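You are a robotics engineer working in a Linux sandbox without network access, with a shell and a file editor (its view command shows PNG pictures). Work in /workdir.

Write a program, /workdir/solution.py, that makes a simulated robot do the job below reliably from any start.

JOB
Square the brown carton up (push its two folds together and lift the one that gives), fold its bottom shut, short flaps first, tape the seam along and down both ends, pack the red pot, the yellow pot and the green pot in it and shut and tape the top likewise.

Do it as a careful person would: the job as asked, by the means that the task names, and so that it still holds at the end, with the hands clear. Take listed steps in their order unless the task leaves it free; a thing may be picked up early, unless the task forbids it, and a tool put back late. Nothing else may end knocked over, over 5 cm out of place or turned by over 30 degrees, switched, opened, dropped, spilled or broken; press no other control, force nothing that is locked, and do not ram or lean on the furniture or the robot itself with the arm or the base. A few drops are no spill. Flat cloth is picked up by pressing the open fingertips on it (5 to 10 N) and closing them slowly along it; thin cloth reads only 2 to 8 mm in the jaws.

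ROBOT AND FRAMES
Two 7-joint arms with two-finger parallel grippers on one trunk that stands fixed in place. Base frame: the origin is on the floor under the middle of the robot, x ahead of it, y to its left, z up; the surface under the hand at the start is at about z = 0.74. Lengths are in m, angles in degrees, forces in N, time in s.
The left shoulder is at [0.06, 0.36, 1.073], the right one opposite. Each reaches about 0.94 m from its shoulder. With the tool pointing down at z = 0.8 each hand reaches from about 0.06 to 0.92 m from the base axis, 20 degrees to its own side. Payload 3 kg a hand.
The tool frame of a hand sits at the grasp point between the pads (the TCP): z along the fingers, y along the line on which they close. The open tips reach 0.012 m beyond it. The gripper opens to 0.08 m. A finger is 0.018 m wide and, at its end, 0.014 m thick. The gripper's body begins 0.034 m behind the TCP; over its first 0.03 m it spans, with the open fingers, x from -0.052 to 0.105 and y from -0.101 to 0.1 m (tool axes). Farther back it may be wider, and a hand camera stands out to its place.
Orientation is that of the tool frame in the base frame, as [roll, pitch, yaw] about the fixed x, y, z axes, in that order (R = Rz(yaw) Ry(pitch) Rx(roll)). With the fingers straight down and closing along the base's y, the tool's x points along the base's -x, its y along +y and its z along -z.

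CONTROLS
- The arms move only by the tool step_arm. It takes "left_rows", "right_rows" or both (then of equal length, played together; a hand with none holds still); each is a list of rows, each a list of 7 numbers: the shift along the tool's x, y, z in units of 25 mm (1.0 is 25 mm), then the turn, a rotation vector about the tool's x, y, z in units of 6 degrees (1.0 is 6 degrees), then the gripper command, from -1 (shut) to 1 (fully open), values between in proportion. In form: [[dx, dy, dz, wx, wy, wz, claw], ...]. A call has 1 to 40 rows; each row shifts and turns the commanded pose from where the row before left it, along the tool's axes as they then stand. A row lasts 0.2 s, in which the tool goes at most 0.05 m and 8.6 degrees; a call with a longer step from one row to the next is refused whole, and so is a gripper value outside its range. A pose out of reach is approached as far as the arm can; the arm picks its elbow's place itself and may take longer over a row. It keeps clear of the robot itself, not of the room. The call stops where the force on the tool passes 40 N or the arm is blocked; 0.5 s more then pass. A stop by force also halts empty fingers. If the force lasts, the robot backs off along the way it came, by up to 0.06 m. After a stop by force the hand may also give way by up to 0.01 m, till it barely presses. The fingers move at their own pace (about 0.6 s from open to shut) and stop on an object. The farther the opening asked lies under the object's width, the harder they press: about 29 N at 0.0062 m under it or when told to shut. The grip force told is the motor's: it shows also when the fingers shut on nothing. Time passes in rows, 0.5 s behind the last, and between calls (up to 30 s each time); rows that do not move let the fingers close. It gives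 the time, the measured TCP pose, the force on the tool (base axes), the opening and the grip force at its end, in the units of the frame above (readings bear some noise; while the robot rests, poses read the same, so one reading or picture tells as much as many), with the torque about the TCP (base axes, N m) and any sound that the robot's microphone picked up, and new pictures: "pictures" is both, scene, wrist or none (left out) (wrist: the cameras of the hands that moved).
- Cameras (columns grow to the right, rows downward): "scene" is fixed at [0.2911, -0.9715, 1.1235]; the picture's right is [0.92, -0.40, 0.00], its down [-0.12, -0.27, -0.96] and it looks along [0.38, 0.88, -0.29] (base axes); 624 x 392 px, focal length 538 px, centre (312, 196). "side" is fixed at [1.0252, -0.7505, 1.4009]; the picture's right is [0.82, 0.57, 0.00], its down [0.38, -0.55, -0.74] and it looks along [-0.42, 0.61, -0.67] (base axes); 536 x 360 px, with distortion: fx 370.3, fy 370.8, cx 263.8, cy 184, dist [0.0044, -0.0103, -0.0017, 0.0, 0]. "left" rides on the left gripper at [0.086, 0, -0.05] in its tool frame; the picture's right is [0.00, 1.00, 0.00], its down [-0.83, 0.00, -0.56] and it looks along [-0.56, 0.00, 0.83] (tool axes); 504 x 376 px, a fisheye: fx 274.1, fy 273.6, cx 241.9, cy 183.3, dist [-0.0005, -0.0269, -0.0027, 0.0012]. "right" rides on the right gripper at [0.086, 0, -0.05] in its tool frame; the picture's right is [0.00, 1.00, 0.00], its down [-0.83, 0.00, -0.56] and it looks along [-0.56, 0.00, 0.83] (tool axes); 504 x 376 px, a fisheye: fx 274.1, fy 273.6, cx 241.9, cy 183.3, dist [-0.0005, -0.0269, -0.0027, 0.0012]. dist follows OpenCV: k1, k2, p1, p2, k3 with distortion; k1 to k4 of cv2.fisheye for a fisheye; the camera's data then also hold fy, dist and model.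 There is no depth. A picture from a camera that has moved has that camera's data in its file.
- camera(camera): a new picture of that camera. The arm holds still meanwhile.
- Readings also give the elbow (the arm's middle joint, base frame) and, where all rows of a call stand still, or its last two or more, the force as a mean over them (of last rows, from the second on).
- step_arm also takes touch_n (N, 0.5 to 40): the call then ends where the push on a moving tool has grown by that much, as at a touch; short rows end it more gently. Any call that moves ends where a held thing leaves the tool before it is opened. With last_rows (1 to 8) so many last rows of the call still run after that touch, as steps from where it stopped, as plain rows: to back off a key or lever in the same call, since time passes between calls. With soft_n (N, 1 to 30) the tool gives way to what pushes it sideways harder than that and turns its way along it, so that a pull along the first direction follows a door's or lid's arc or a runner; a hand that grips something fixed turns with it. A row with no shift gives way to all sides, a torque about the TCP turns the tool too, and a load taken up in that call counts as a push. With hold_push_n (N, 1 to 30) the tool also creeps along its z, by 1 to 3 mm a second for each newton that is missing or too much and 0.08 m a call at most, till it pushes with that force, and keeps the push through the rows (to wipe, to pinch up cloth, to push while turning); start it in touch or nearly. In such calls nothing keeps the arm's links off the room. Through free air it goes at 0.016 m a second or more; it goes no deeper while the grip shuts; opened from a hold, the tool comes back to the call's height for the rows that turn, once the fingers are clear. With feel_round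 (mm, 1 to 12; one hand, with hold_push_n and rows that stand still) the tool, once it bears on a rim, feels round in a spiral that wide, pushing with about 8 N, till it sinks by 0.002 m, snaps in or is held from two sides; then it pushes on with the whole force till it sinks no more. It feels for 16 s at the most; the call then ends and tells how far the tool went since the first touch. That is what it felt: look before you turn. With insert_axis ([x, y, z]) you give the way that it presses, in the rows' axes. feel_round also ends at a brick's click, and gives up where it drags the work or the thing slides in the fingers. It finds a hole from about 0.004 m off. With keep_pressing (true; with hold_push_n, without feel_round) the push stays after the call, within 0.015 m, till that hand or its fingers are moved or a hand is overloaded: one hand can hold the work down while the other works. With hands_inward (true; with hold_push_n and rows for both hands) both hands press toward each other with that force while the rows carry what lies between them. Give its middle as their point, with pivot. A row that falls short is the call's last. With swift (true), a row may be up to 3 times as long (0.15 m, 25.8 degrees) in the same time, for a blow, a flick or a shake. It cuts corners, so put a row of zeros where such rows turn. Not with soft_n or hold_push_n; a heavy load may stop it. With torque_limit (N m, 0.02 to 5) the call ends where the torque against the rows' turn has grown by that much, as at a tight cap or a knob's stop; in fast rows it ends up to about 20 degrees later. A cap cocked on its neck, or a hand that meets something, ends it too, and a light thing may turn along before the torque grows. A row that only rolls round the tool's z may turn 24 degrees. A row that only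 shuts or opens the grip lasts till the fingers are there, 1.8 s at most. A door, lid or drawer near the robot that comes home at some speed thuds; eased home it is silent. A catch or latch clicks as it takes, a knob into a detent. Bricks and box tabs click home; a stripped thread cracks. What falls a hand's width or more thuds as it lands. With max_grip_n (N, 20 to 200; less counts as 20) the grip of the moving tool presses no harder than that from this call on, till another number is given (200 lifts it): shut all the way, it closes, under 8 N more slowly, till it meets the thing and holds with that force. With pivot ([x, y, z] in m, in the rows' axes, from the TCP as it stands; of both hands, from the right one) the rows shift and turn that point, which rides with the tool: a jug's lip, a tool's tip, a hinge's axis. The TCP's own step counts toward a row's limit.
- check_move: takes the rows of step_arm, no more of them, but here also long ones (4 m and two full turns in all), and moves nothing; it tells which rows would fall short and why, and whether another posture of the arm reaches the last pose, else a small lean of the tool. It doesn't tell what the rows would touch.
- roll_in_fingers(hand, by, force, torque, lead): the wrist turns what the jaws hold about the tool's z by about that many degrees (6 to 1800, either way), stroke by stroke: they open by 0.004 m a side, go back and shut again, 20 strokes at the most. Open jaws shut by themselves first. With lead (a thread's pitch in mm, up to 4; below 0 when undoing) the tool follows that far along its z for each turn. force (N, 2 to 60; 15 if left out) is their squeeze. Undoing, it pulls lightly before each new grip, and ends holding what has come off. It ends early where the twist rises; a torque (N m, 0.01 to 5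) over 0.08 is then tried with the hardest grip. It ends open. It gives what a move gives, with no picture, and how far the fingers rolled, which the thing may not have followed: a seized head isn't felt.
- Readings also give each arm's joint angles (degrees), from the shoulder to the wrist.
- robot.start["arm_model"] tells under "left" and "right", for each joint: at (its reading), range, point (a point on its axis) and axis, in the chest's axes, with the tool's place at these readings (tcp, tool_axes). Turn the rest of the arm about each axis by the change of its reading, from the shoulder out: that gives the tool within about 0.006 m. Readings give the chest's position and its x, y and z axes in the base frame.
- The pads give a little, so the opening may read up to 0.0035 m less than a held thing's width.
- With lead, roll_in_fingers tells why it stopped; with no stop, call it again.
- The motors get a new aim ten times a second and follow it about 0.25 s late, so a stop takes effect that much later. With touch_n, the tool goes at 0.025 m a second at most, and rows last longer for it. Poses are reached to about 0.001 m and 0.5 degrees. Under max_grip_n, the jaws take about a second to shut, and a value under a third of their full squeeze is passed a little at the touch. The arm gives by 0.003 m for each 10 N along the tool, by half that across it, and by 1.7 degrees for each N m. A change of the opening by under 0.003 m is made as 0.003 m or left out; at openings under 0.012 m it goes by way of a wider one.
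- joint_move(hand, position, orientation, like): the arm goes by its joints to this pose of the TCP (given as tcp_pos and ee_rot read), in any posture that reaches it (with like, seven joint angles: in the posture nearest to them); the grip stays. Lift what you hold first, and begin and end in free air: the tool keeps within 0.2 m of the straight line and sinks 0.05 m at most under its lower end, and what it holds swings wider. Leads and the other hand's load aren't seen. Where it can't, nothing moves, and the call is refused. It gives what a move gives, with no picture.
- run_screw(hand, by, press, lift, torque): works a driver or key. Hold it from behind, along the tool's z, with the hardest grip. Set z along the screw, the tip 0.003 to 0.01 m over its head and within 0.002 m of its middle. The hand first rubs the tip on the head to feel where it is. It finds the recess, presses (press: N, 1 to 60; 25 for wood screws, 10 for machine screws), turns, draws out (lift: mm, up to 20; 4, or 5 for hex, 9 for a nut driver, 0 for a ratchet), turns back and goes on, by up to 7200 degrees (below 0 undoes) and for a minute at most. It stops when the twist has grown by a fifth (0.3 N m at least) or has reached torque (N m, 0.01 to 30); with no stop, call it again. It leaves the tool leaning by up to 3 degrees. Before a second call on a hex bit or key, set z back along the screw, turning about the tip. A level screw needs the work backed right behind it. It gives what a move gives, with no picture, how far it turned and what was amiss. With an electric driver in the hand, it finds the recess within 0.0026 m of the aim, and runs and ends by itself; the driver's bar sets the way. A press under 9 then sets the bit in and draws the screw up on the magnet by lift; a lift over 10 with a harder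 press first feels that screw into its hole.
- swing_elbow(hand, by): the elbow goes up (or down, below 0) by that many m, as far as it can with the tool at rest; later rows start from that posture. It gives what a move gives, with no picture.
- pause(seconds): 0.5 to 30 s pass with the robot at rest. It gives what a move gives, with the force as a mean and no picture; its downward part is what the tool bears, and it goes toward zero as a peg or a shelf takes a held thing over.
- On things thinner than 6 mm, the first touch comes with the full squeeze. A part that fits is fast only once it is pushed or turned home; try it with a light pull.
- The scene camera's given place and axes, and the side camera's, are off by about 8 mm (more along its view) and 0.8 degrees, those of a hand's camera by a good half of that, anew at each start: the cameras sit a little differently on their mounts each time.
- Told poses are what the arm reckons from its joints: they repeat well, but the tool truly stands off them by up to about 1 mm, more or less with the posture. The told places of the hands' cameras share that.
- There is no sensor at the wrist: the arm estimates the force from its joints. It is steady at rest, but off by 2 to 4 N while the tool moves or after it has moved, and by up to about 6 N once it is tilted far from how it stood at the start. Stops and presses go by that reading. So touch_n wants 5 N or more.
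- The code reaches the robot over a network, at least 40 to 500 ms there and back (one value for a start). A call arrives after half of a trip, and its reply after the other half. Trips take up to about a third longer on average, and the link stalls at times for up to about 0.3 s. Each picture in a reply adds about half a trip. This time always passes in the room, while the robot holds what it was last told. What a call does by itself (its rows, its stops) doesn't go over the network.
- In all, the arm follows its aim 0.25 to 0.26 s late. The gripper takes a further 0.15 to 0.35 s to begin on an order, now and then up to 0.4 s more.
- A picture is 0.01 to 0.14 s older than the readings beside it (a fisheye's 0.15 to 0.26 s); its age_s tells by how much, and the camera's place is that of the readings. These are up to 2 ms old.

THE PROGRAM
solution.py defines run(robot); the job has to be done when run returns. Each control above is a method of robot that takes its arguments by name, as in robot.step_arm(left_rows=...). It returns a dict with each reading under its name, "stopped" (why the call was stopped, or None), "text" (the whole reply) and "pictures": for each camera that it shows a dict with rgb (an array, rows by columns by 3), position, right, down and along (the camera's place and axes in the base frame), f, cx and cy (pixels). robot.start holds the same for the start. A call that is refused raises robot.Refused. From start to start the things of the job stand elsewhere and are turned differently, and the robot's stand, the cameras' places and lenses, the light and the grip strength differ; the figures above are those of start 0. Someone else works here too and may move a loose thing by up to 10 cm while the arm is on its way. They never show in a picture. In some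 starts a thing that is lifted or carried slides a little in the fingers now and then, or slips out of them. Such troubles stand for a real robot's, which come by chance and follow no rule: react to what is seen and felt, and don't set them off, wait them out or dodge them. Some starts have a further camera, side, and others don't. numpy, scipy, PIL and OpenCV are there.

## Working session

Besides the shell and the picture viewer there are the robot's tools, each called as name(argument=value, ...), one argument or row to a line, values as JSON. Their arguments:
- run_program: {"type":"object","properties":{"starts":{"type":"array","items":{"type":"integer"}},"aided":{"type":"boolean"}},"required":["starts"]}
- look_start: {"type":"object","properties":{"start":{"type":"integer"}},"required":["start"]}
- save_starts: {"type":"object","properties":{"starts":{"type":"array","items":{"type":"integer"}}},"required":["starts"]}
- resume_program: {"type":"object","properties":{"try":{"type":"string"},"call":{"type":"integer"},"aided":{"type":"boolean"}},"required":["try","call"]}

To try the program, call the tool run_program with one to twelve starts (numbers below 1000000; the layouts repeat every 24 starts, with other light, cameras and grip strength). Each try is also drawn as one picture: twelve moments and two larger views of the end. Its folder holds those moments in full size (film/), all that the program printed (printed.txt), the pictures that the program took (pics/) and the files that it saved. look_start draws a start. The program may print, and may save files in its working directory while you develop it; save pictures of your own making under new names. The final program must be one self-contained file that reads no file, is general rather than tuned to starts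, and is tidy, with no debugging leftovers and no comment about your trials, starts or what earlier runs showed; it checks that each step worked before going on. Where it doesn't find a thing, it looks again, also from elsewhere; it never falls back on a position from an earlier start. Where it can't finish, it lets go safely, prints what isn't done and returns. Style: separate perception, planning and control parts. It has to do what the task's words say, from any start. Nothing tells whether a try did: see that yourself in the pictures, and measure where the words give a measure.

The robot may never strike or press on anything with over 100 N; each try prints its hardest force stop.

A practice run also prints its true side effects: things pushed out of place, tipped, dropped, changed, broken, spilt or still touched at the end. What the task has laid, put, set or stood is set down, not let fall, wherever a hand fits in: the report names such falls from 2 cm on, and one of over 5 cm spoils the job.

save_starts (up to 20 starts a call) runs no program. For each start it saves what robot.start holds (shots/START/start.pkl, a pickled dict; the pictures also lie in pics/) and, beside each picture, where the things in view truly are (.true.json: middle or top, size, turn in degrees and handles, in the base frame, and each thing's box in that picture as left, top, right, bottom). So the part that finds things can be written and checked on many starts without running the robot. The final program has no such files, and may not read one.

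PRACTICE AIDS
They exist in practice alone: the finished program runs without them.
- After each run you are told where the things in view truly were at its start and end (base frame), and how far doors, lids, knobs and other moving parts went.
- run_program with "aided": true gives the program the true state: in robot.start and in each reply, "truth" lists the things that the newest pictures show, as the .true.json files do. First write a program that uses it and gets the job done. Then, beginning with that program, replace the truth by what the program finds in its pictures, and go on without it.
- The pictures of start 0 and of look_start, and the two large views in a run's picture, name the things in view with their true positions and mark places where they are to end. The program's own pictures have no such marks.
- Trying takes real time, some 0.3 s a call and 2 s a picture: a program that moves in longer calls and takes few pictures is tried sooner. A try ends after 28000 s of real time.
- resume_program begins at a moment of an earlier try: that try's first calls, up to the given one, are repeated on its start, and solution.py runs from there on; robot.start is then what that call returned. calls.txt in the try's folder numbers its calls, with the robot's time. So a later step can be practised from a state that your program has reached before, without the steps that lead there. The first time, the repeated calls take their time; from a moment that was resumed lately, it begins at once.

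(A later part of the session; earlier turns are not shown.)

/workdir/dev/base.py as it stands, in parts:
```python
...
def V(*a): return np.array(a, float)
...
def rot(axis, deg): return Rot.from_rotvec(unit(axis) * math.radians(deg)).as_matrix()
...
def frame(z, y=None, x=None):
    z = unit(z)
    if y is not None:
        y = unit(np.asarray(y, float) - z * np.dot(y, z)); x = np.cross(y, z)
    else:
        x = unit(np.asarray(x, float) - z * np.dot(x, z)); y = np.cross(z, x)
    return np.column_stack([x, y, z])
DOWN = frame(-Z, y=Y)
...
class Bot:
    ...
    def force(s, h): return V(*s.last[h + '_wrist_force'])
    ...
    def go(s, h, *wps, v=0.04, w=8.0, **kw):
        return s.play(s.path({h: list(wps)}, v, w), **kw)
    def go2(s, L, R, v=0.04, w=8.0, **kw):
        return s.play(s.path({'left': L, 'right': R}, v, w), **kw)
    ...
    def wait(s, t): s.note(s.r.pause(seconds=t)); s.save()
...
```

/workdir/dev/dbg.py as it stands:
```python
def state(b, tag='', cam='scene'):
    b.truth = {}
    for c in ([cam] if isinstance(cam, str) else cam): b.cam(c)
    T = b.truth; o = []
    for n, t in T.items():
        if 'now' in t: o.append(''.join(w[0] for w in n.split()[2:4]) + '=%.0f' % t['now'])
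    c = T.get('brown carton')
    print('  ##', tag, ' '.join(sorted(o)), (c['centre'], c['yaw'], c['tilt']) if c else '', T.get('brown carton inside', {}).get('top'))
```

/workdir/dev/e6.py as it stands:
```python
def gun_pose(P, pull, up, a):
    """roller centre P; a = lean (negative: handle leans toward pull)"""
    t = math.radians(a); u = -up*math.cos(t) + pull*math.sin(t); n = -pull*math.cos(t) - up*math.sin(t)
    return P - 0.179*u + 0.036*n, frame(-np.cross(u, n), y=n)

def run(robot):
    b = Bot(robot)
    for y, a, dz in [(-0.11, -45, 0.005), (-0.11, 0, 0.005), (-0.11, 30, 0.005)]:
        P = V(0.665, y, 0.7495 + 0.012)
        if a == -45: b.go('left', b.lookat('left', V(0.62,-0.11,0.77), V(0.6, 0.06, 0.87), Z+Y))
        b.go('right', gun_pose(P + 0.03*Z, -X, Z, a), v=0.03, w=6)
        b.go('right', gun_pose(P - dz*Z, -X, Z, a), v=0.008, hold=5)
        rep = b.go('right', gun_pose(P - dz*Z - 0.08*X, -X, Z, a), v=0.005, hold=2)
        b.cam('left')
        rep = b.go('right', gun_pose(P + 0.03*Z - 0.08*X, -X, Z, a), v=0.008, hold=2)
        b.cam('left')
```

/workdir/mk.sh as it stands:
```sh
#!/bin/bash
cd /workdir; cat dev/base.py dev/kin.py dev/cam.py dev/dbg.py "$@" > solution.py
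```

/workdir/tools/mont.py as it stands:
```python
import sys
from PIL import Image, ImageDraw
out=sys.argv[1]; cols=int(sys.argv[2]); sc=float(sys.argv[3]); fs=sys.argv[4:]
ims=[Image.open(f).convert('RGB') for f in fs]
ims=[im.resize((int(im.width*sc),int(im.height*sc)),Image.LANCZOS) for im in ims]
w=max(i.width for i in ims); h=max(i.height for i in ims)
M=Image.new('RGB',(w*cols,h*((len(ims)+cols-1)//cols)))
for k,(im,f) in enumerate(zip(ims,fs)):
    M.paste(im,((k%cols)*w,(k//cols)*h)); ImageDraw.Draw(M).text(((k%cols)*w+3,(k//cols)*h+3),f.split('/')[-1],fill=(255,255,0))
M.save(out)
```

View /workdir/v/b.png

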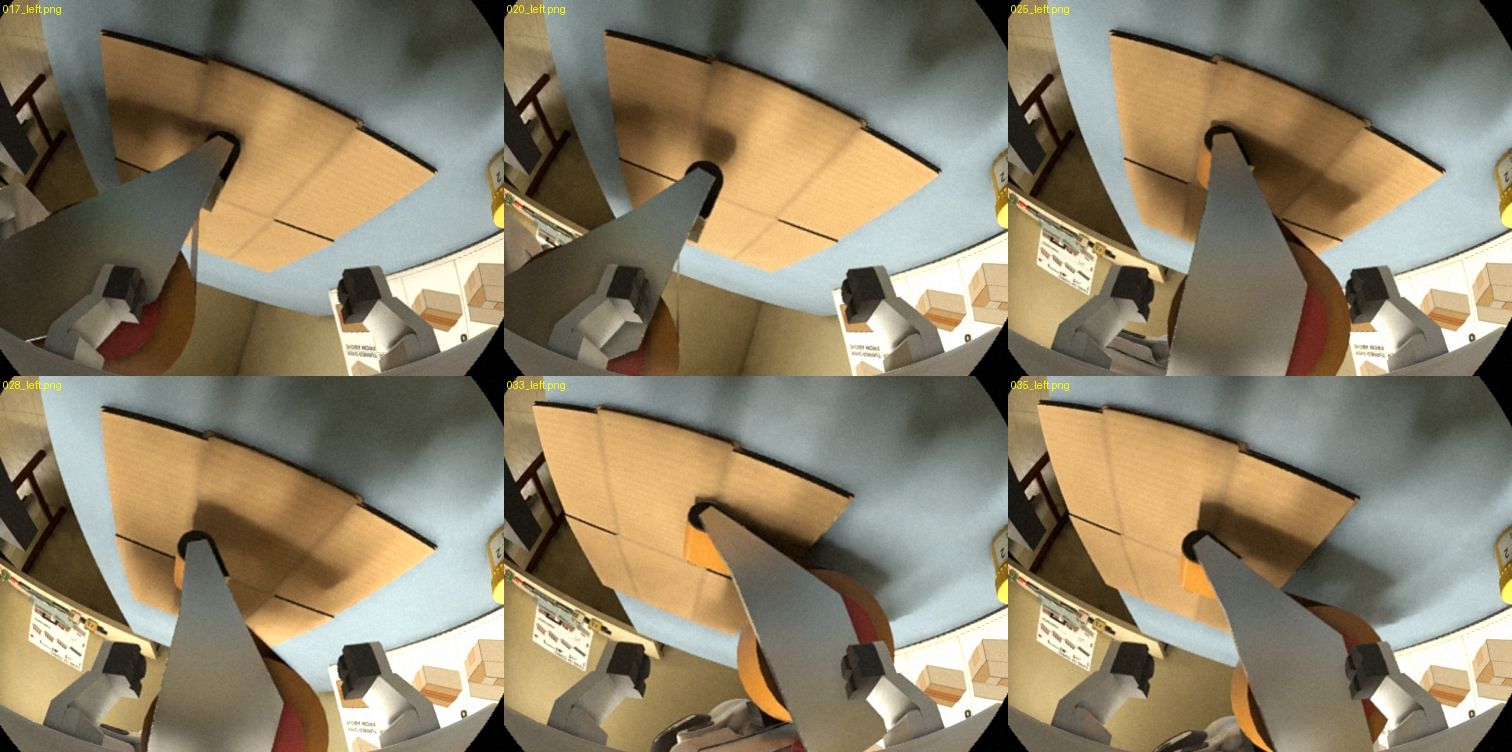

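```bash
cd /workdir
cat > dev/e7.py <<'E'
def sind(x): return math.sin(math.radians(x))
def cosd(x): return math.cos(math.radians(x))
def run(robot):
    b = Bot(robot); b.quiet = True
    c = b.truth['brown carton']; C = V(*c['centre']); C[2] = 0.74
    a = rot(Z, c['yaw']) @ X
    LF = C - 0.11*a + 0.003*Z; H = C + 0.11*a + 0.003*Z
    def left(t, sq, up=0):
        R = frame(-Z*cosd(t) + a*sind(t), x=-a)
        return (LF + (sq - 0.002*sind(t)/sind(20))*a - 0.0015*Z + 0.018*sind(t)*Z + 0.009*R[:,0] - 0.012*R[:,2] + up*Z, R, 0.05)
    def right(th, phi, sq, dn=0, up=0):
        R = frame(-Z*cosd(phi) + a*sind(phi), x=a)
        P = H + 0.15*(a*cosd(th) + Z*sind(th)) + 0.003*Z
        return (P + 0.009*R[:,0] - 0.002*R[:,2] - sq*a + (up - dn)*Z, R, 0.05)
    b.go2([left(0, -0.012, 0.05), left(0, -0.012)], [right(2, 0, -0.012, up=0.05), right(2, 0, -0.012)], hold=1, v=0.03)
    W = [(2, 0, 0.0, 0), (2, 0, 0.015, 0), (6, 0, 0.015, 0), (12, 0, 0.014, 0), (20, 0, 0.008, 0), (30, 0, 0.005, 0)]
    b.go2([left(t, sq) for th, t, sq, ph in W], [right(th, ph, sq) for th, t, sq, ph in W], v=0.004, hold=1)
    def rep(tag): state(b, '%s F %s %s' % (tag, b.force('left'), b.force('right')))
    rep(30)
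    for W in [[(40, 5, 0.004, 5), (50, 12, 0.004, 10), (60, 20, 0.004, 15)], [(70, 20, 0.004, 20), (78, 20, 0.003, 25)]]:
        b.go2([left(t, sq) for th, t, sq, ph in W], [right(th, ph, sq) for th, t, sq, ph in W], v=0.008, w=3, hold=1)
        rep(W[-1])
    b.go('right', right(78, 28, 0.003, 0.004), v=0.004, hold=1); rep('down')
    b.go('left', left(20, -0.01), left(20, -0.03, 0.02), v=0.005); rep('left off')
    b.go('left', left(20, -0.12, 0.12), v=0.04)
    for W in [[(85, 33), (90, 36), (100, 42)], [(110, 46), (120, 50)], [(128, 50), (135, 50)]]:
        b.go('right', *[right(th, ph, 0.001, 0.004) for th, ph in W], v=0.008, w=3, hold=1); rep(W[-1])
    b.go('right', *[right(th, 50, 0, 0.002) for th in (125, 115, 105, 95)], right(90, 50, -0.01, up=0.03), v=0.008, hold=1); rep('released')
    b.wait(10); rep('later')
E
./mk.sh dev/e7.py
```

```text
(no output)
```

run_program(
  starts=[6],
  aided=true,
)

```text
start 6: the program ran to its end; ended at 46 s after 22 calls; force stops 0; side effects: none; picture: runs/014_start6/film.png
truly, at the start (base frame, m): brown carton middle [0.62, -0.145, 0.742], turned -90.0 degrees; red pot middle [0.74, 0.18, 0.76], turned 10.0 degrees; brown carton inside top [0.575, -0.145, 0.818], turned -90.0 degrees; yellow pot middle [0.798, 0.011, 0.76], turned -132.0 degrees; green pot middle [0.5, 0.101, 0.76], turned 128.0 degrees; brown carton back wall middle [0.62, -0.295, 0.751], turned to 178.0 degrees (shut 90.0, open 0.0); brown carton back top flap middle [0.709, -0.295, 0.751], turned to 0.0 degrees (shut 90.0, open 0.0); brown carton right wall middle [0.62, -0.33, 0.744], turned to 2.0 degrees (shut 90.0, open 0.0); brown carton back bottom flap middle [0.531, -0.295, 0.751], turned to 0.0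 degrees (shut 90.0, open 0.0); brown carton right top flap middle [0.705, -0.33, 0.744], turned to -0.0 degrees (shut 90.0, open 0.0); brown carton right bottom flap middle [0.535, -0.33, 0.744], turned to -0.0 degrees (shut 90.0, open 0.0); brown carton left wall middle [0.62, -0.11, 0.748], turned to 2.0 degrees (shut 90.0, open 0.0); brown carton front top flap middle [0.709, -0.145, 0.742], turned to 0.0 degrees (shut 90.0, open 0.0); brown carton front bottom flap middle [0.531, -0.145, 0.742], turned to 0.0 degrees (shut 90.0, open 0.0); brown carton left top flap middle [0.705, -0.11, 0.748], turned to 0.0 degrees (shut 90.0, open 0.0); brown carton left bottom flap middle [0.535, -0.11, 0.748], turned to 0.0 degrees (shut 90.0, open 0.0)
truly, at the end (base frame, m): brown carton middle [0.621, -0.107, 0.742], turned -90.0 degrees; red pot middle [0.74, 0.18, 0.76], turned 10.0 degrees; brown carton inside top [0.577, -0.108, 0.818], turned -90.0 degrees; yellow pot middle [0.798, 0.011, 0.76], turned -132.0 degrees; green pot middle [0.5, 0.101, 0.76], turned 128.0 degrees; brown carton left wall middle [0.621, -0.058, 0.788], turned to 34.3 degrees (shut 90.0, open 0.0); brown carton back wall middle [0.622, -0.231, 0.83], turned to 145.7 degrees (shut 90.0, open 0.0); brown carton left bottom flap middle [0.536, -0.058, 0.788], turned to 0.0 degrees (shut 90.0, open 0.0); brown carton left top flap middle [0.706, -0.058, 0.788], turned to 0.0 degrees (shut 90.0, open 0.0); brown carton back bottom flap middle [0.533, -0.231, 0.83], turned to 0.0 degrees (shut 90.0, open 0.0); brown carton back top flap middle [0.71, -0.231, 0.83], turned to 0.0 degrees (shut 90.0, open 0.0); brown carton right wall middle [0.622, -0.281, 0.784], turned to 34.3 degrees (shut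 90.0, open 0.0); brown carton right bottom flap middle [0.537, -0.281, 0.784], turned to -0.0 degrees (shut 90.0, open 0.0); brown carton right top flap middle [0.706, -0.28, 0.784], turned to -0.0 degrees (shut 90.0, open 0.0); brown carton front bottom flap middle [0.533, -0.108, 0.742], turned to 0.1 degrees (shut 90.0, open 0.0); brown carton front top flap middle [0.71, -0.107, 0.742], turned to 0.2 degrees (shut 90.0, open 0.0)
truly, parts that move: brown carton back wall turns from 90 (shut) to 0 (open) degrees: 178 at the start, 93.9 to 178 on the way, 145.7 at the end; brown carton back top flap turns from 90 (shut) to 0 (open) degrees: 0 at the start, 0 to 0 on the way, 0 at the end; brown carton right wall turns from 90 (shut) to 0 (open) degrees: 2 at the start, 2 to 86.1 on the way, 34.3 at the end; brown carton back bottom flap turns from 90 (shut) to 0 (open) degrees: 0 at the start, 0 to 0 on the way, 0 at the end; brown carton right top flap turns from 90 (shut) to 0 (open) degrees: -0 at the start, -0 to -0 on the way, -0 at the end; brown carton right bottom flap turns from 90 (shut) to 0 (open) degrees: -0 at the start, -0 to -0 on the way, -0 at the end; brown carton left wall turns from 90 (shut) to 0 (open) degrees: 2 at the start, 2 to 86.1 on the way, 34.3 at the end; brown carton front top flap turns from 90 (shut) to 0 (open) degrees: 0 at the start, 0 to 0.2 on the way, 0.2 at the end
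  ## 30 F [0.1 9.4 0.2] [ 0.3 -9.1  3.6] bb=0 bt=0 bw=147 fb=0 ft=0 lb=0 lt=0 lw=33 rb=-0 rt=-0 rw=33 ([0.621, -0.147, 0.742], -90.0, 0) [0.576, -0.147, 0.818]
  ## (60, 20, 0.004, 15) F [ 0.4  2.7 -1. ] [ 0.4 -3.1  1. ] bb=0 bt=0 bw=114 fb=0 ft=0 lb=0 lt=0 lw=66 rb=-0 rt=-0 rw=66 ([0.62, -0.148, 0.745], -90.0, 2) [0.576, -0.15, 0.822]
  ## (78, 20, 0.003, 25) F [-1.1  8.   5.3] [ 0.7 -5.8 -0.2] bb=0 bt=0 bw=94 fb=0 ft=0 lb=0 lt=0 lw=86 rb=-0 rt=-0 rw=86 ([0.621, -0.162, 0.742], -90.0, 0) [0.577, -0.161, 0.818]
  ## down F [0.9 7.6 4.3] [-3.  -5.4  7.9] bb=0 bt=0 bw=94 fb=0 ft=0 lb=0 lt=0 lw=86 rb=-0 rt=-0 rw=86 ([0.621, -0.162, 0.742], -90.0, 0) [0.577, -0.162, 0.818]
  ## left off F [-1.  -0.8  0. ] [0.  0.  0.3] bb=0 bt=0 bw=146 fb=0 ft=0 lb=0 lt=0 lw=34 rb=-0 rt=-0 rw=34 ([0.621, -0.107, 0.742], -90.0, 0) [0.577, -0.108, 0.818]
   STOP: stopped in row 3 (left hand): the arm was blocked; the commanded pose is now the measured one
  ## (100, 42) F [-0.5 -1.4 -0.4] [-0.7 -1.4  1.3] bb=0 bt=0 bw=146 fb=0 ft=0 lb=0 lt=0 lw=34 rb=-0 rt=-0 rw=34 ([0.621, -0.107, 0.742], -90.0, 0) [0.577, -0.108, 0.818]
  ## (120, 50) F [-0.5 -1.4 -0.4] [-0.9 -1.2  0.3] bb=0 bt=0 bw=146 fb=0 ft=0 lb=0 lt=0 lw=34 rb=-0 rt=-0 rw=34 ([0.621, -0.107, 0.742], -90.0, 0) [0.577, -0.108, 0.818]
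   SHORT: ['right hand out of reach, approached as far as the arm can: row 3 (row 3: the arm would meet the other arm; short by 0.007 m and 0.0 degrees)']
  ## (135, 50) F [-0.2 -1.8  0.2] [-0.9 -1.   1. ] bb=0 bt=0 bw=146 fb=0 ft=0 lb=0 lt=0 lw=34 rb=-0 rt=-0 rw=34 ([0.621, -0.107, 0.742], -90.0, 0) [0.577, -0.108, 0.818]
  ## released F [-0.1 -1.8  0.2] [-0.9  0.5 -0.5] bb=0 bt=0 bw=146 fb=0 ft=0 lb=0 lt=0 lw=34 rb=-0 rt=-0 rw=34 ([0.621, -0.107, 0.742], -90.0, 0) [0.577, -0.108, 0.818]
  ## later F [-0.2 -1.7  0.3] [ 0.   0.7 -0.8] bb=0 bt=0 bw=146 fb=0 ft=0 lb=0 lt=0 lw=34 rb=-0 rt=-0 rw=34 ([0.621, -0.107, 0.742], -90.0, 0) [0.577, -0.108, 0.818]
```

```bash
cd /workdir; cat >> dev/base.py <<'E'
def sind(x): return math.sin(math.radians(x))
def cosd(x): return math.cos(math.radians(x))
E
cat > dev/e7.py <<'E'
def run(robot):
    b = Bot(robot); b.quiet = True
    c = b.truth['brown carton']; C = V(*c['centre']); C[2] = 0.74
    a = rot(Z, c['yaw']) @ X
    gp = V(*b.truth['green pot']['centre']); to = V(0.5, 0.3, 0.76)
    b.go('left', (gp + 0.1*Z, DOWN), (gp + 0.005*Z, DOWN), hold=1); b.go('left', (None, None, 0), hold=4)
    b.go('left', (gp + 0.015*Z, DOWN), (to + 0.015*Z, DOWN), (to + 0.005*Z, DOWN), hold=1); b.go('left', (None, None, 0.08), hold=4); b.go('left', (to + 0.15*Z, DOWN))
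    LF = C - 0.11*a + 0.003*Z; H = C + 0.11*a + 0.003*Z
    def left(t, sq, up=0):
        R = frame(-Z*cosd(t) + a*sind(t), x=-a)
        return (LF + (sq - 0.002*sind(t)/sind(20))*a - 0.0015*Z + 0.018*sind(t)*Z + 0.009*R[:,0] - 0.012*R[:,2] + up*Z, R, 0.05)
    def right(th, psi, sq, dn=0, up=0):
        R = frame(-Z*cosd(psi) - a*sind(psi), y=-a)
        top = H + 0.15*(a*cosd(th) + Z*sind(th)) + 0.003*Z
        depth = 0.08*sind(psi)
        if th < 12: depth = 0.0085
        out = 0.003*sind(th) - depth*min(math.tan(math.radians(psi)), math.tan(math.radians(90 - th)))
        tip = top - depth*Z + out*a
        return (tip + 0.04*R[:,1] - 0.012*R[:,2] - sq*a + (up - dn)*Z, R, 0.08)
    b.go2([left(0, -0.012, 0.05), left(0, -0.012)], [right(2, 8, -0.012, up=0.05), right(2, 8, -0.012)], hold=1, v=0.03)
    def rep(tag): state(b, '%s F %s %s' % (tag, b.force('left'), b.force('right')))
    for W in [[(2, 0, 0.0, 8, 0), (2, 0, 0.015, 8, 0), (6, 0, 0.015, 8, 0)], [(11, 0, 0.014, 8, 0), (20, 0, 0.008, 10, -0.003), (30, 0, 0.005, 12, -0.003)]]:
        b.go2([left(t, sq) for th, t, sq, ph, dn in W], [right(th, ph, sq, dn) for th, t, sq, ph, dn in W], v=0.004, hold=1)
        rep(W[-1])
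    for W in [[(40, 5, 0.003, 15, 0), (50, 12, 0.003, 15, 0), (60, 20, 0.003, 15, 0.002)], [(70, 20, 0.002, 15, 0.004), (80, 20, 0.002, 15, 0.006)]]:
        b.go2([left(t, sq) for th, t, sq, ph, dn in W], [right(th, ph, sq, dn) for th, t, sq, ph, dn in W], v=0.008, w=3, hold=1)
        rep(W[-1])
    b.go('left', left(20, -0.01, 0.002), left(20, -0.03, 0.02), v=0.005); rep('left off')
    b.go('left', left(10, -0.1, 0.1), left(0, -0.3, 0.2), v=0.04)
    for W in [[90, 100], [110, 120], [130, 140]]:
        b.go('right', *[right(th, 15, 0.001, 0.005) for th in W], v=0.008, w=3, hold=1); rep(W[-1])
    b.go('right', *[right(th, 15, 0, 0.002) for th in (130, 120, 110, 100, 90, 80, 70)], right(60, 15, -0.02, up=0.04), v=0.008, hold=1); rep('released')
    b.wait(10); rep('later')
E
./mk.sh dev/e7.py
```

```text
(no output)
```

run_program(
  starts=[6],
  aided=true,
)

```text
start 6: the program ran to its end; ended at 50 s after 27 calls; force stops 3, the hardest at 48 N; side effects: mail carton right is still touched; mail carton back is still touched; mail carton left is still touched; picture: runs/015_start6/film.png
truly, at the start (base frame, m): brown carton middle [0.62, -0.145, 0.742], turned -90.0 degrees; red pot middle [0.74, 0.18, 0.76], turned 10.0 degrees; brown carton inside top [0.575, -0.145, 0.818], turned -90.0 degrees; yellow pot middle [0.798, 0.011, 0.76], turned -132.0 degrees; green pot middle [0.5, 0.101, 0.76], turned 128.0 degrees; brown carton back wall middle [0.62, -0.295, 0.751], turned to 178.0 degrees (shut 90.0, open 0.0); brown carton back top flap middle [0.709, -0.295, 0.751], turned to 0.0 degrees (shut 90.0, open 0.0); brown carton right wall middle [0.62, -0.33, 0.744], turned to 2.0 degrees (shut 90.0, open 0.0); brown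 carton back bottom flap middle [0.531, -0.295, 0.751], turned to 0.0 degrees (shut 90.0, open 0.0); brown carton right top flap middle [0.705, -0.33, 0.744], turned to -0.0 degrees (shut 90.0, open 0.0); brown carton right bottom flap middle [0.535, -0.33, 0.744], turned to -0.0 degrees (shut 90.0, open 0.0); brown carton left wall middle [0.62, -0.11, 0.748], turned to 2.0 degrees (shut 90.0, open 0.0); brown carton front top flap middle [0.709, -0.145, 0.742], turned to 0.0 degrees (shut 90.0, open 0.0); brown carton front bottom flap middle [0.531, -0.145, 0.742], turned to 0.0 degrees (shut 90.0, open 0.0); brown carton left top flap middle [0.705, -0.11, 0.748], turned to 0.0 degrees (shut 90.0, open 0.0); brown carton left bottom flap middle [0.535, -0.11, 0.748], turned to 0.0 degrees (shut 90.0, open 0.0)
truly, at the end (base frame, m): brown carton middle [0.621, -0.09, 0.771], turned -87.0 degrees; red pot middle [0.74, 0.18, 0.76], turned 10.0 degrees; brown carton inside top [0.575, -0.074, 0.845], turned -87.0 degrees; yellow pot middle [0.798, 0.011, 0.76], turned -132.0 degrees; green pot middle [0.5, 0.3, 0.76], turned 128.0 degrees; brown carton right wall middle [0.627, -0.243, 0.859], turned to 39.0 degrees (shut 90.0, open 0.0); brown carton back wall middle [0.624, -0.179, 0.895], turned to 141.0 degrees (shut 90.0, open 0.0); brown carton left wall middle [0.618, -0.027, 0.807], turned to 39.0 degrees (shut 90.0, open 0.0); brown carton right top flap middle [0.712, -0.239, 0.859], turned to -0.0 degrees (shut 90.0, open 0.0); brown carton right bottom flap middle [0.542, -0.247, 0.858], turned to -0.0 degrees (shut 90.0, open 0.0); brown carton back top flap middle [0.713, -0.175, 0.895], turned to 0.0 degrees (shut 90.0, open 0.0); brown carton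 back bottom flap middle [0.535, -0.183, 0.894], turned to 0.0 degrees (shut 90.0, open 0.0); brown carton left bottom flap middle [0.533, -0.03, 0.807], turned to 0.0 degrees (shut 90.0, open 0.0); brown carton left top flap middle [0.702, -0.023, 0.808], turned to 0.0 degrees (shut 90.0, open 0.0); brown carton front bottom flap middle [0.532, -0.094, 0.771], turned to 0.0 degrees (shut 90.0, open 0.0); brown carton front top flap middle [0.709, -0.086, 0.772], turned to 0.0 degrees (shut 90.0, open 0.0)
truly, parts that move: brown carton back wall turns from 90 (shut) to 0 (open) degrees: 178 at the start, 139.2 to 178 on the way, 141 at the end; brown carton back top flap turns from 90 (shut) to 0 (open) degrees: 0 at the start, 0 to 0 on the way, 0 at the end; brown carton right wall turns from 90 (shut) to 0 (open) degrees: 2 at the start, 2 to 40.8 on the way, 39 at the end; brown carton back bottom flap turns from 90 (shut) to 0 (open) degrees: 0 at the start, 0 to 0 on the way, 0 at the end; brown carton right top flap turns from 90 (shut) to 0 (open) degrees: -0 at the start, -0 to -0 on the way, -0 at the end; brown carton right bottom flap turns from 90 (shut) to 0 (open) degrees: -0 at the start, -0 to -0 on the way, -0 at the end; brown carton left wall turns from 90 (shut) to 0 (open) degrees: 2 at the start, 2 to 40.8 on the way, 39 at the end; brown carton front top flap turns from 90 (shut) to 0 (open) degrees: 0 at the start, 0 to 0 on the way, 0 at the end
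  ## (6, 0, 0.015, 8, 0) F [-4.6 33.3  7.8] [  0.1 -31.8   1. ] bb=0 bt=0 bw=178 fb=0 ft=0 lb=0 lt=0 lw=2 rb=-0 rw=2 ([0.623, -0.145, 0.746], -90.0, 2) [0.578, -0.142, 0.823]
  ## (30, 0, 0.005, 12, -0.003) F [-1.2 23.2  4.8] [  0.9 -26.    4.9] bb=0 bt=0 bw=178 fb=0 ft=0 lb=0 lt=0 lw=2 rb=-0 rw=2 ([0.623, -0.138, 0.763], -90.0, 11) [0.578, -0.123, 0.838]
   STOP: stopped in row 6 (right hand): the force on the tool passed its limit at 43 N (the readings are
  ## (60, 20, 0.003, 15, 0.002) F [-1.   2.8  0.7] [ 0.7 -3.   1.8] bb=0 bt=0 bw=178 fb=0 ft=0 lb=0 lt=0 lw=2 rb=-0 rw=2 ([0.624, -0.128, 0.77], -90.0, 15) [0.579, -0.109, 0.844]
   STOP: stopped in row 14 (right hand): the force on the tool passed its limit at 48 N (the readings ar
  ## (80, 20, 0.002, 15, 0.006) F [-1.3  4.9  0.8] [ 0.6 -4.2  2.1] bb=0 bt=0 bw=139 fb=0 ft=0 lb=0 lt=0 lw=41 rb=-0 rt=-0 rw=41 ([0.624, -0.13, 0.769], -89.0, 13) [0.579, -0.114, 0.844]
  ## left off F [ 0.5  1.6 -1.1] [-0.6 -4.4  3.3] bb=0 bt=0 bw=146 fb=0 ft=0 lb=0 lt=0 lw=34 rb=-0 rt=-0 rw=34 ([0.622, -0.115, 0.785], -89.0, 11) [0.577, -0.101, 0.86]
   STOP: stopped in row 2 (left hand): the arm was blocked (hand on something outside); the commanded po
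   STOP: stopped in row 7 (left hand): the arm was blocked (forearm on something outside); the commanded
  ## 100 F [0.1 1.  0.5] [ 1.6 -3.4  0.9] bb=0 bt=0 bw=143 fb=0 ft=0 lb=0 lt=0 lw=37 rb=-0 rt=-0 rw=37 ([0.621, -0.103, 0.779], -89.0, 13) [0.576, -0.088, 0.854]
   STOP: stopped in row 4 (left hand): the arm was blocked (forearm on something outside); the commanded
  ## 120 F [ 0.   2.2 -1.2] [-0.2 -4.1  2.8] bb=0 bt=0 bw=142 fb=0 ft=0 lb=0 lt=0 lw=38 rb=-0 rt=-0 rw=38 ([0.619, -0.099, 0.775], -88.0, 13) [0.574, -0.083, 0.85]
   STOP: stopped in row 3 (left hand): the arm was blocked (forearm on something outside); the commanded
  ## 140 F [ 1.1  1.9 -1.2] [ 0.7 -2.7  2.1] bb=0 bt=0 bw=143 fb=0 ft=0 lb=0 lt=0 lw=37 rb=-0 rt=-0 rw=37 ([0.62, -0.096, 0.774], -88.0, 14) [0.575, -0.079, 0.848]
   STOP: stopped in row 5 (right hand): the force on the tool passed its limit at 46 N (the readings are
  ## released F [1.4 5.5 2.2] [-0.7 -3.3  2.3] bb=0 bt=0 bw=141 fb=0 ft=0 lb=0 lt=0 lw=39 rb=-0 rt=-0 rw=39 ([0.621, -0.09, 0.771], -87.0, 14) [0.575, -0.073, 0.846]
  ## later F [0.2 4.2 0.5] [-1.2 -3.9  1.7] bb=0 bt=0 bw=141 fb=0 ft=0 lb=0 lt=0 lw=39 rb=-0 rt=-0 rw=39 ([0.621, -0.09, 0.771], -87.0, 14) [0.575, -0.074, 0.845]
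```

```bash
cd /workdir; P=runs/015_start6/pics; python3 tools/mont.py v/b.png 2 1.1 $(ls $P/*_scene.png | sed -n '2p;5p;7p') shots/6/pics/000_side.png; grep -n "" runs/015_start6/calls.txt | sed -n '12,18p'
```

```text
12:12 24.1 s camera
13:13 27.6 s step_arm
14:14 27.8 s camera
15:15 30.1 s step_arm
16:16 30.3 s camera
17:17 31.4 s step_arm
18:18 33.3 s step_arm
```

View /workdir/v/b.png

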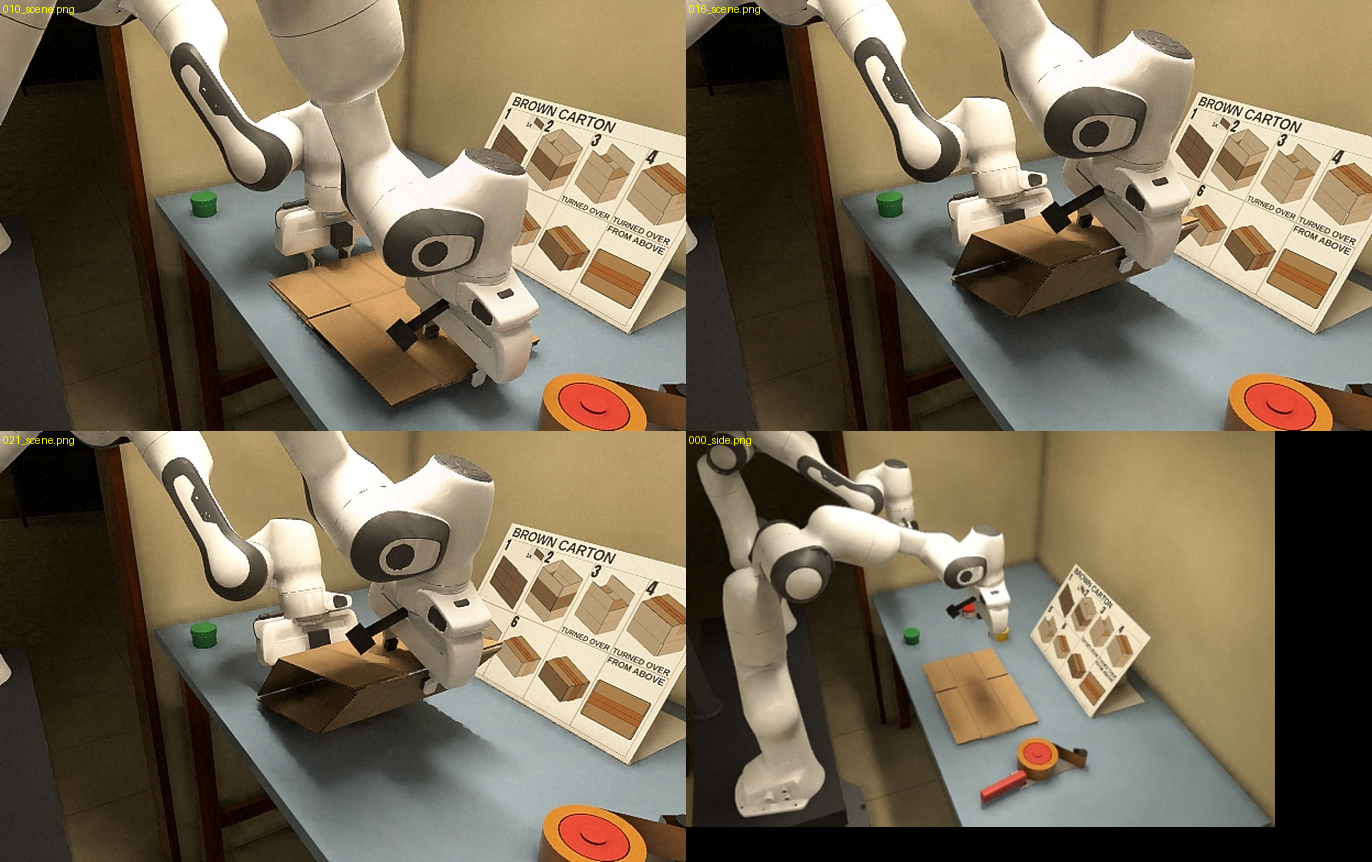

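```bash
cd /workdir; ls; ls dev tools runs; cat dev/base.py
```

```text
dev
mk.sh
pics
runs
shots
solution.py
start0
tools
v
dev:
base.py
cam.py
dbg.py
e1.py
e2.py
e3.py
e4.py
e5.py
e6.py
e7.py
kin.py

runs:
003_start7
004_start17
005_start17
006_start17
007_start6
008_start6
009_start6
010_start6
011_start6
012_start6
013_start6
014_start6
015_start6

tools:
lib.py
mont.py
summ.py
import numpy as np, math, json, time
from scipy.spatial.transform import Rotation as Rot
import cv2

def V(*a): return np.array(a, float)
def unit(v):
    v = np.asarray(v, float); return v / np.linalg.norm(v)
def rot(axis, deg): return Rot.from_rotvec(unit(axis) * math.radians(deg)).as_matrix()
X, Y, Z = np.eye(3)
def frame(z, y=None, x=None):
    z = unit(z)
    if y is not None:
        y = unit(np.asarray(y, float) - z * np.dot(y, z)); x = np.cross(y, z)
    else:
        x = unit(np.asarray(x, float) - z * np.dot(x, z)); y = np.cross(z, x)
    return np.column_stack([x, y, z])
DOWN = frame(-Z, y=Y)
np.set_printoptions(precision=4, suppress=True, linewidth=200)

class Bot:
    def __init__(s, robot):
        s.r = robot; s.last = robot.start; s.truth = {}
        s.note(robot.start)
        s.grip = {h: min(1, max(-1, s.last[h + '_opening'] / 0.04 - 1)) if s.last[h+'_finger_force'] < 5 else -1 for h in ('left', 'right')}
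        s.cmd = {h: (s.pos(h), s.R(h)) for h in ('left', 'right')}; s.mem = {}
        import glob
        if s.last['clock'] > 0:
            key = s.key()
            for f in sorted(glob.glob('../*/cmd.jsonl'), reverse=True):
                hit = [l for l in open(f) if l.startswith(key)]
                if hit:
                    d = json.loads(hit[-1].split('|')[1]); s.grip = d['grip']; s.mem = d['mem']
                    s.cmd = {h: (np.array(v[0]), np.array(v[1])) for h, v in d['cmd'].items()}; break
            else: print('no cmd record')
    def key(s): return '%.1f %s %s' % (s.last['clock'], s.last['left_tcp_pos'], s.last['right_tcp_pos'])
    def save(s):
        with open('cmd.jsonl', 'a') as f:
            f.write(s.key() + '|' + json.dumps({'grip': s.grip, 'mem': s.mem, 'cmd': {h: (v[0].tolist(), v[1].tolist()) for h, v in s.cmd.items()}}, default=lambda o: o.tolist()) + '\n')
    def cp(s, h): return s.cmd[h][0].copy()
    def cR(s, h): return s.cmd[h][1].copy()
    def note(s, rep):
        s.last = {**s.last, **rep}
        for t in rep.get('truth') or []: s.truth[t['name']] = t
        return rep
    def pos(s, h): return V(*s.last[h + '_tcp_pos'])
    def R(s, h): return Rot.from_euler('xyz', s.last[h + '_ee_rot'], degrees=True).as_matrix()
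    def force(s, h): return V(*s.last[h + '_wrist_force'])
    def q(s, h): return V(*s.last[h + '_joint angles'])
    def rows(s, h, poses):
        p, R = s.cmd[h]; out = []
        for p1, R1, g in poses:
            d = R.T @ (p1 - p) / 0.025
            w = Rot.from_matrix(R.T @ R1).as_rotvec(degrees=True) / 6
            out.append([*map(float, d), *map(float, w), float(g)])
            p, R = p1, R1
        return out
    def path(s, ways, v=0.04, w=8.0):
        """ways: {hand: [(p,R,opening or None),...]} equal length"""
        cur = {h: s.cmd[h] for h in ways}; out = {h: [] for h in ways}
        for i in range(len(next(iter(ways.values())))):
            n = 1; seg = {}
            for h in ways:
                wp = ways[h][i]
                p1 = cur[h][0] if wp[0] is None else np.asarray(wp[0], float)
                R1 = cur[h][1] if wp[1] is None else wp[1]
                if len(wp) > 2 and wp[2] is not None: s.grip[h] = wp[2] / 0.04 - 1
                rv = Rot.from_matrix(cur[h][1].T @ R1).as_rotvec()
                n = max(n, math.ceil(np.linalg.norm(p1 - cur[h][0]) / v - 1e-6), math.ceil(math.degrees(np.linalg.norm(rv)) / w - 1e-6))
                seg[h] = (p1, R1, rv)
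            for h in ways:
                p1, R1, rv = seg[h]
                for k in range(1, n + 1):
                    out[h].append((cur[h][0] + (p1 - cur[h][0]) * k / n, cur[h][1] @ Rot.from_rotvec(rv * k / n).as_matrix(), s.grip[h]))
                cur[h] = (p1, R1)
        return out
    def play(s, poses, hold=0, **kw):
        for h in poses: poses[h] = poses[h] + [poses[h][-1]] * hold
        n = len(next(iter(poses.values()))); pics = kw.pop('pictures', None)
        for i in range(0, n, 40):
            a = {h + '_rows': s.rows(h, poses[h][i:i + 40]) for h in poses}
            if pics and i + 40 >= n: a['pictures'] = pics
            rep = s.note(s.r.step_arm(**a, **kw))
            short = [k + ': ' + str(v) for k, v in rep.items() if 'out of reach' in k]
            for h in poses:
                s.cmd[h] = (s.pos(h), s.R(h)) if rep['stopped'] or short else poses[h][i:i + 40][-1][:2]
            s.save()
            if short: print('   SHORT:', short); break
            if rep['stopped']:
                print('   STOP:', rep['stopped'][:95]); break
        for h in ([] if getattr(s, 'quiet', 0) else poses):
            e = s.pos(h) - poses[h][-1][0]
            ea = np.linalg.norm(Rot.from_matrix(s.R(h).T @ poses[h][-1][1]).as_rotvec(degrees=True))
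            print(f't={s.last["clock"]:.1f} {h[0]} at {s.pos(h)} err {e*1000} {ea:.1f}deg F {s.force(h)} open {s.last[h+"_opening"]} q {s.q(h)}')
        return rep
    def go(s, h, *wps, v=0.04, w=8.0, **kw):
        return s.play(s.path({h: list(wps)}, v, w), **kw)
    def go2(s, L, R, v=0.04, w=8.0, **kw):
        return s.play(s.path({'left': L, 'right': R}, v, w), **kw)
    def cam(s, c):
        p = s.note(s.r.camera(camera=c))['pictures'][c]; s.save(); return p
    def wait(s, t): s.note(s.r.pause(seconds=t)); s.save()
    def lookat(s, h, target, eye, down):
        """put the hand camera at eye looking at target, picture-down about 'down'"""
        a = unit(np.asarray(target) - eye); d = unit(down - a * np.dot(down, a)); r = np.cross(d, a)
        Ct = np.column_stack([V(0, 1, 0), V(-0.8268, 0, -0.5624), V(-0.5624, 0, 0.8268)])
        R = np.column_stack([r, d, a]) @ Ct.T
        R = Rot.from_matrix(R).as_matrix()
        return eye - R @ V(0.086, 0, -0.05), R
def sind(x): return math.sin(math.radians(x))
def cosd(x): return math.cos(math.radians(x))
```

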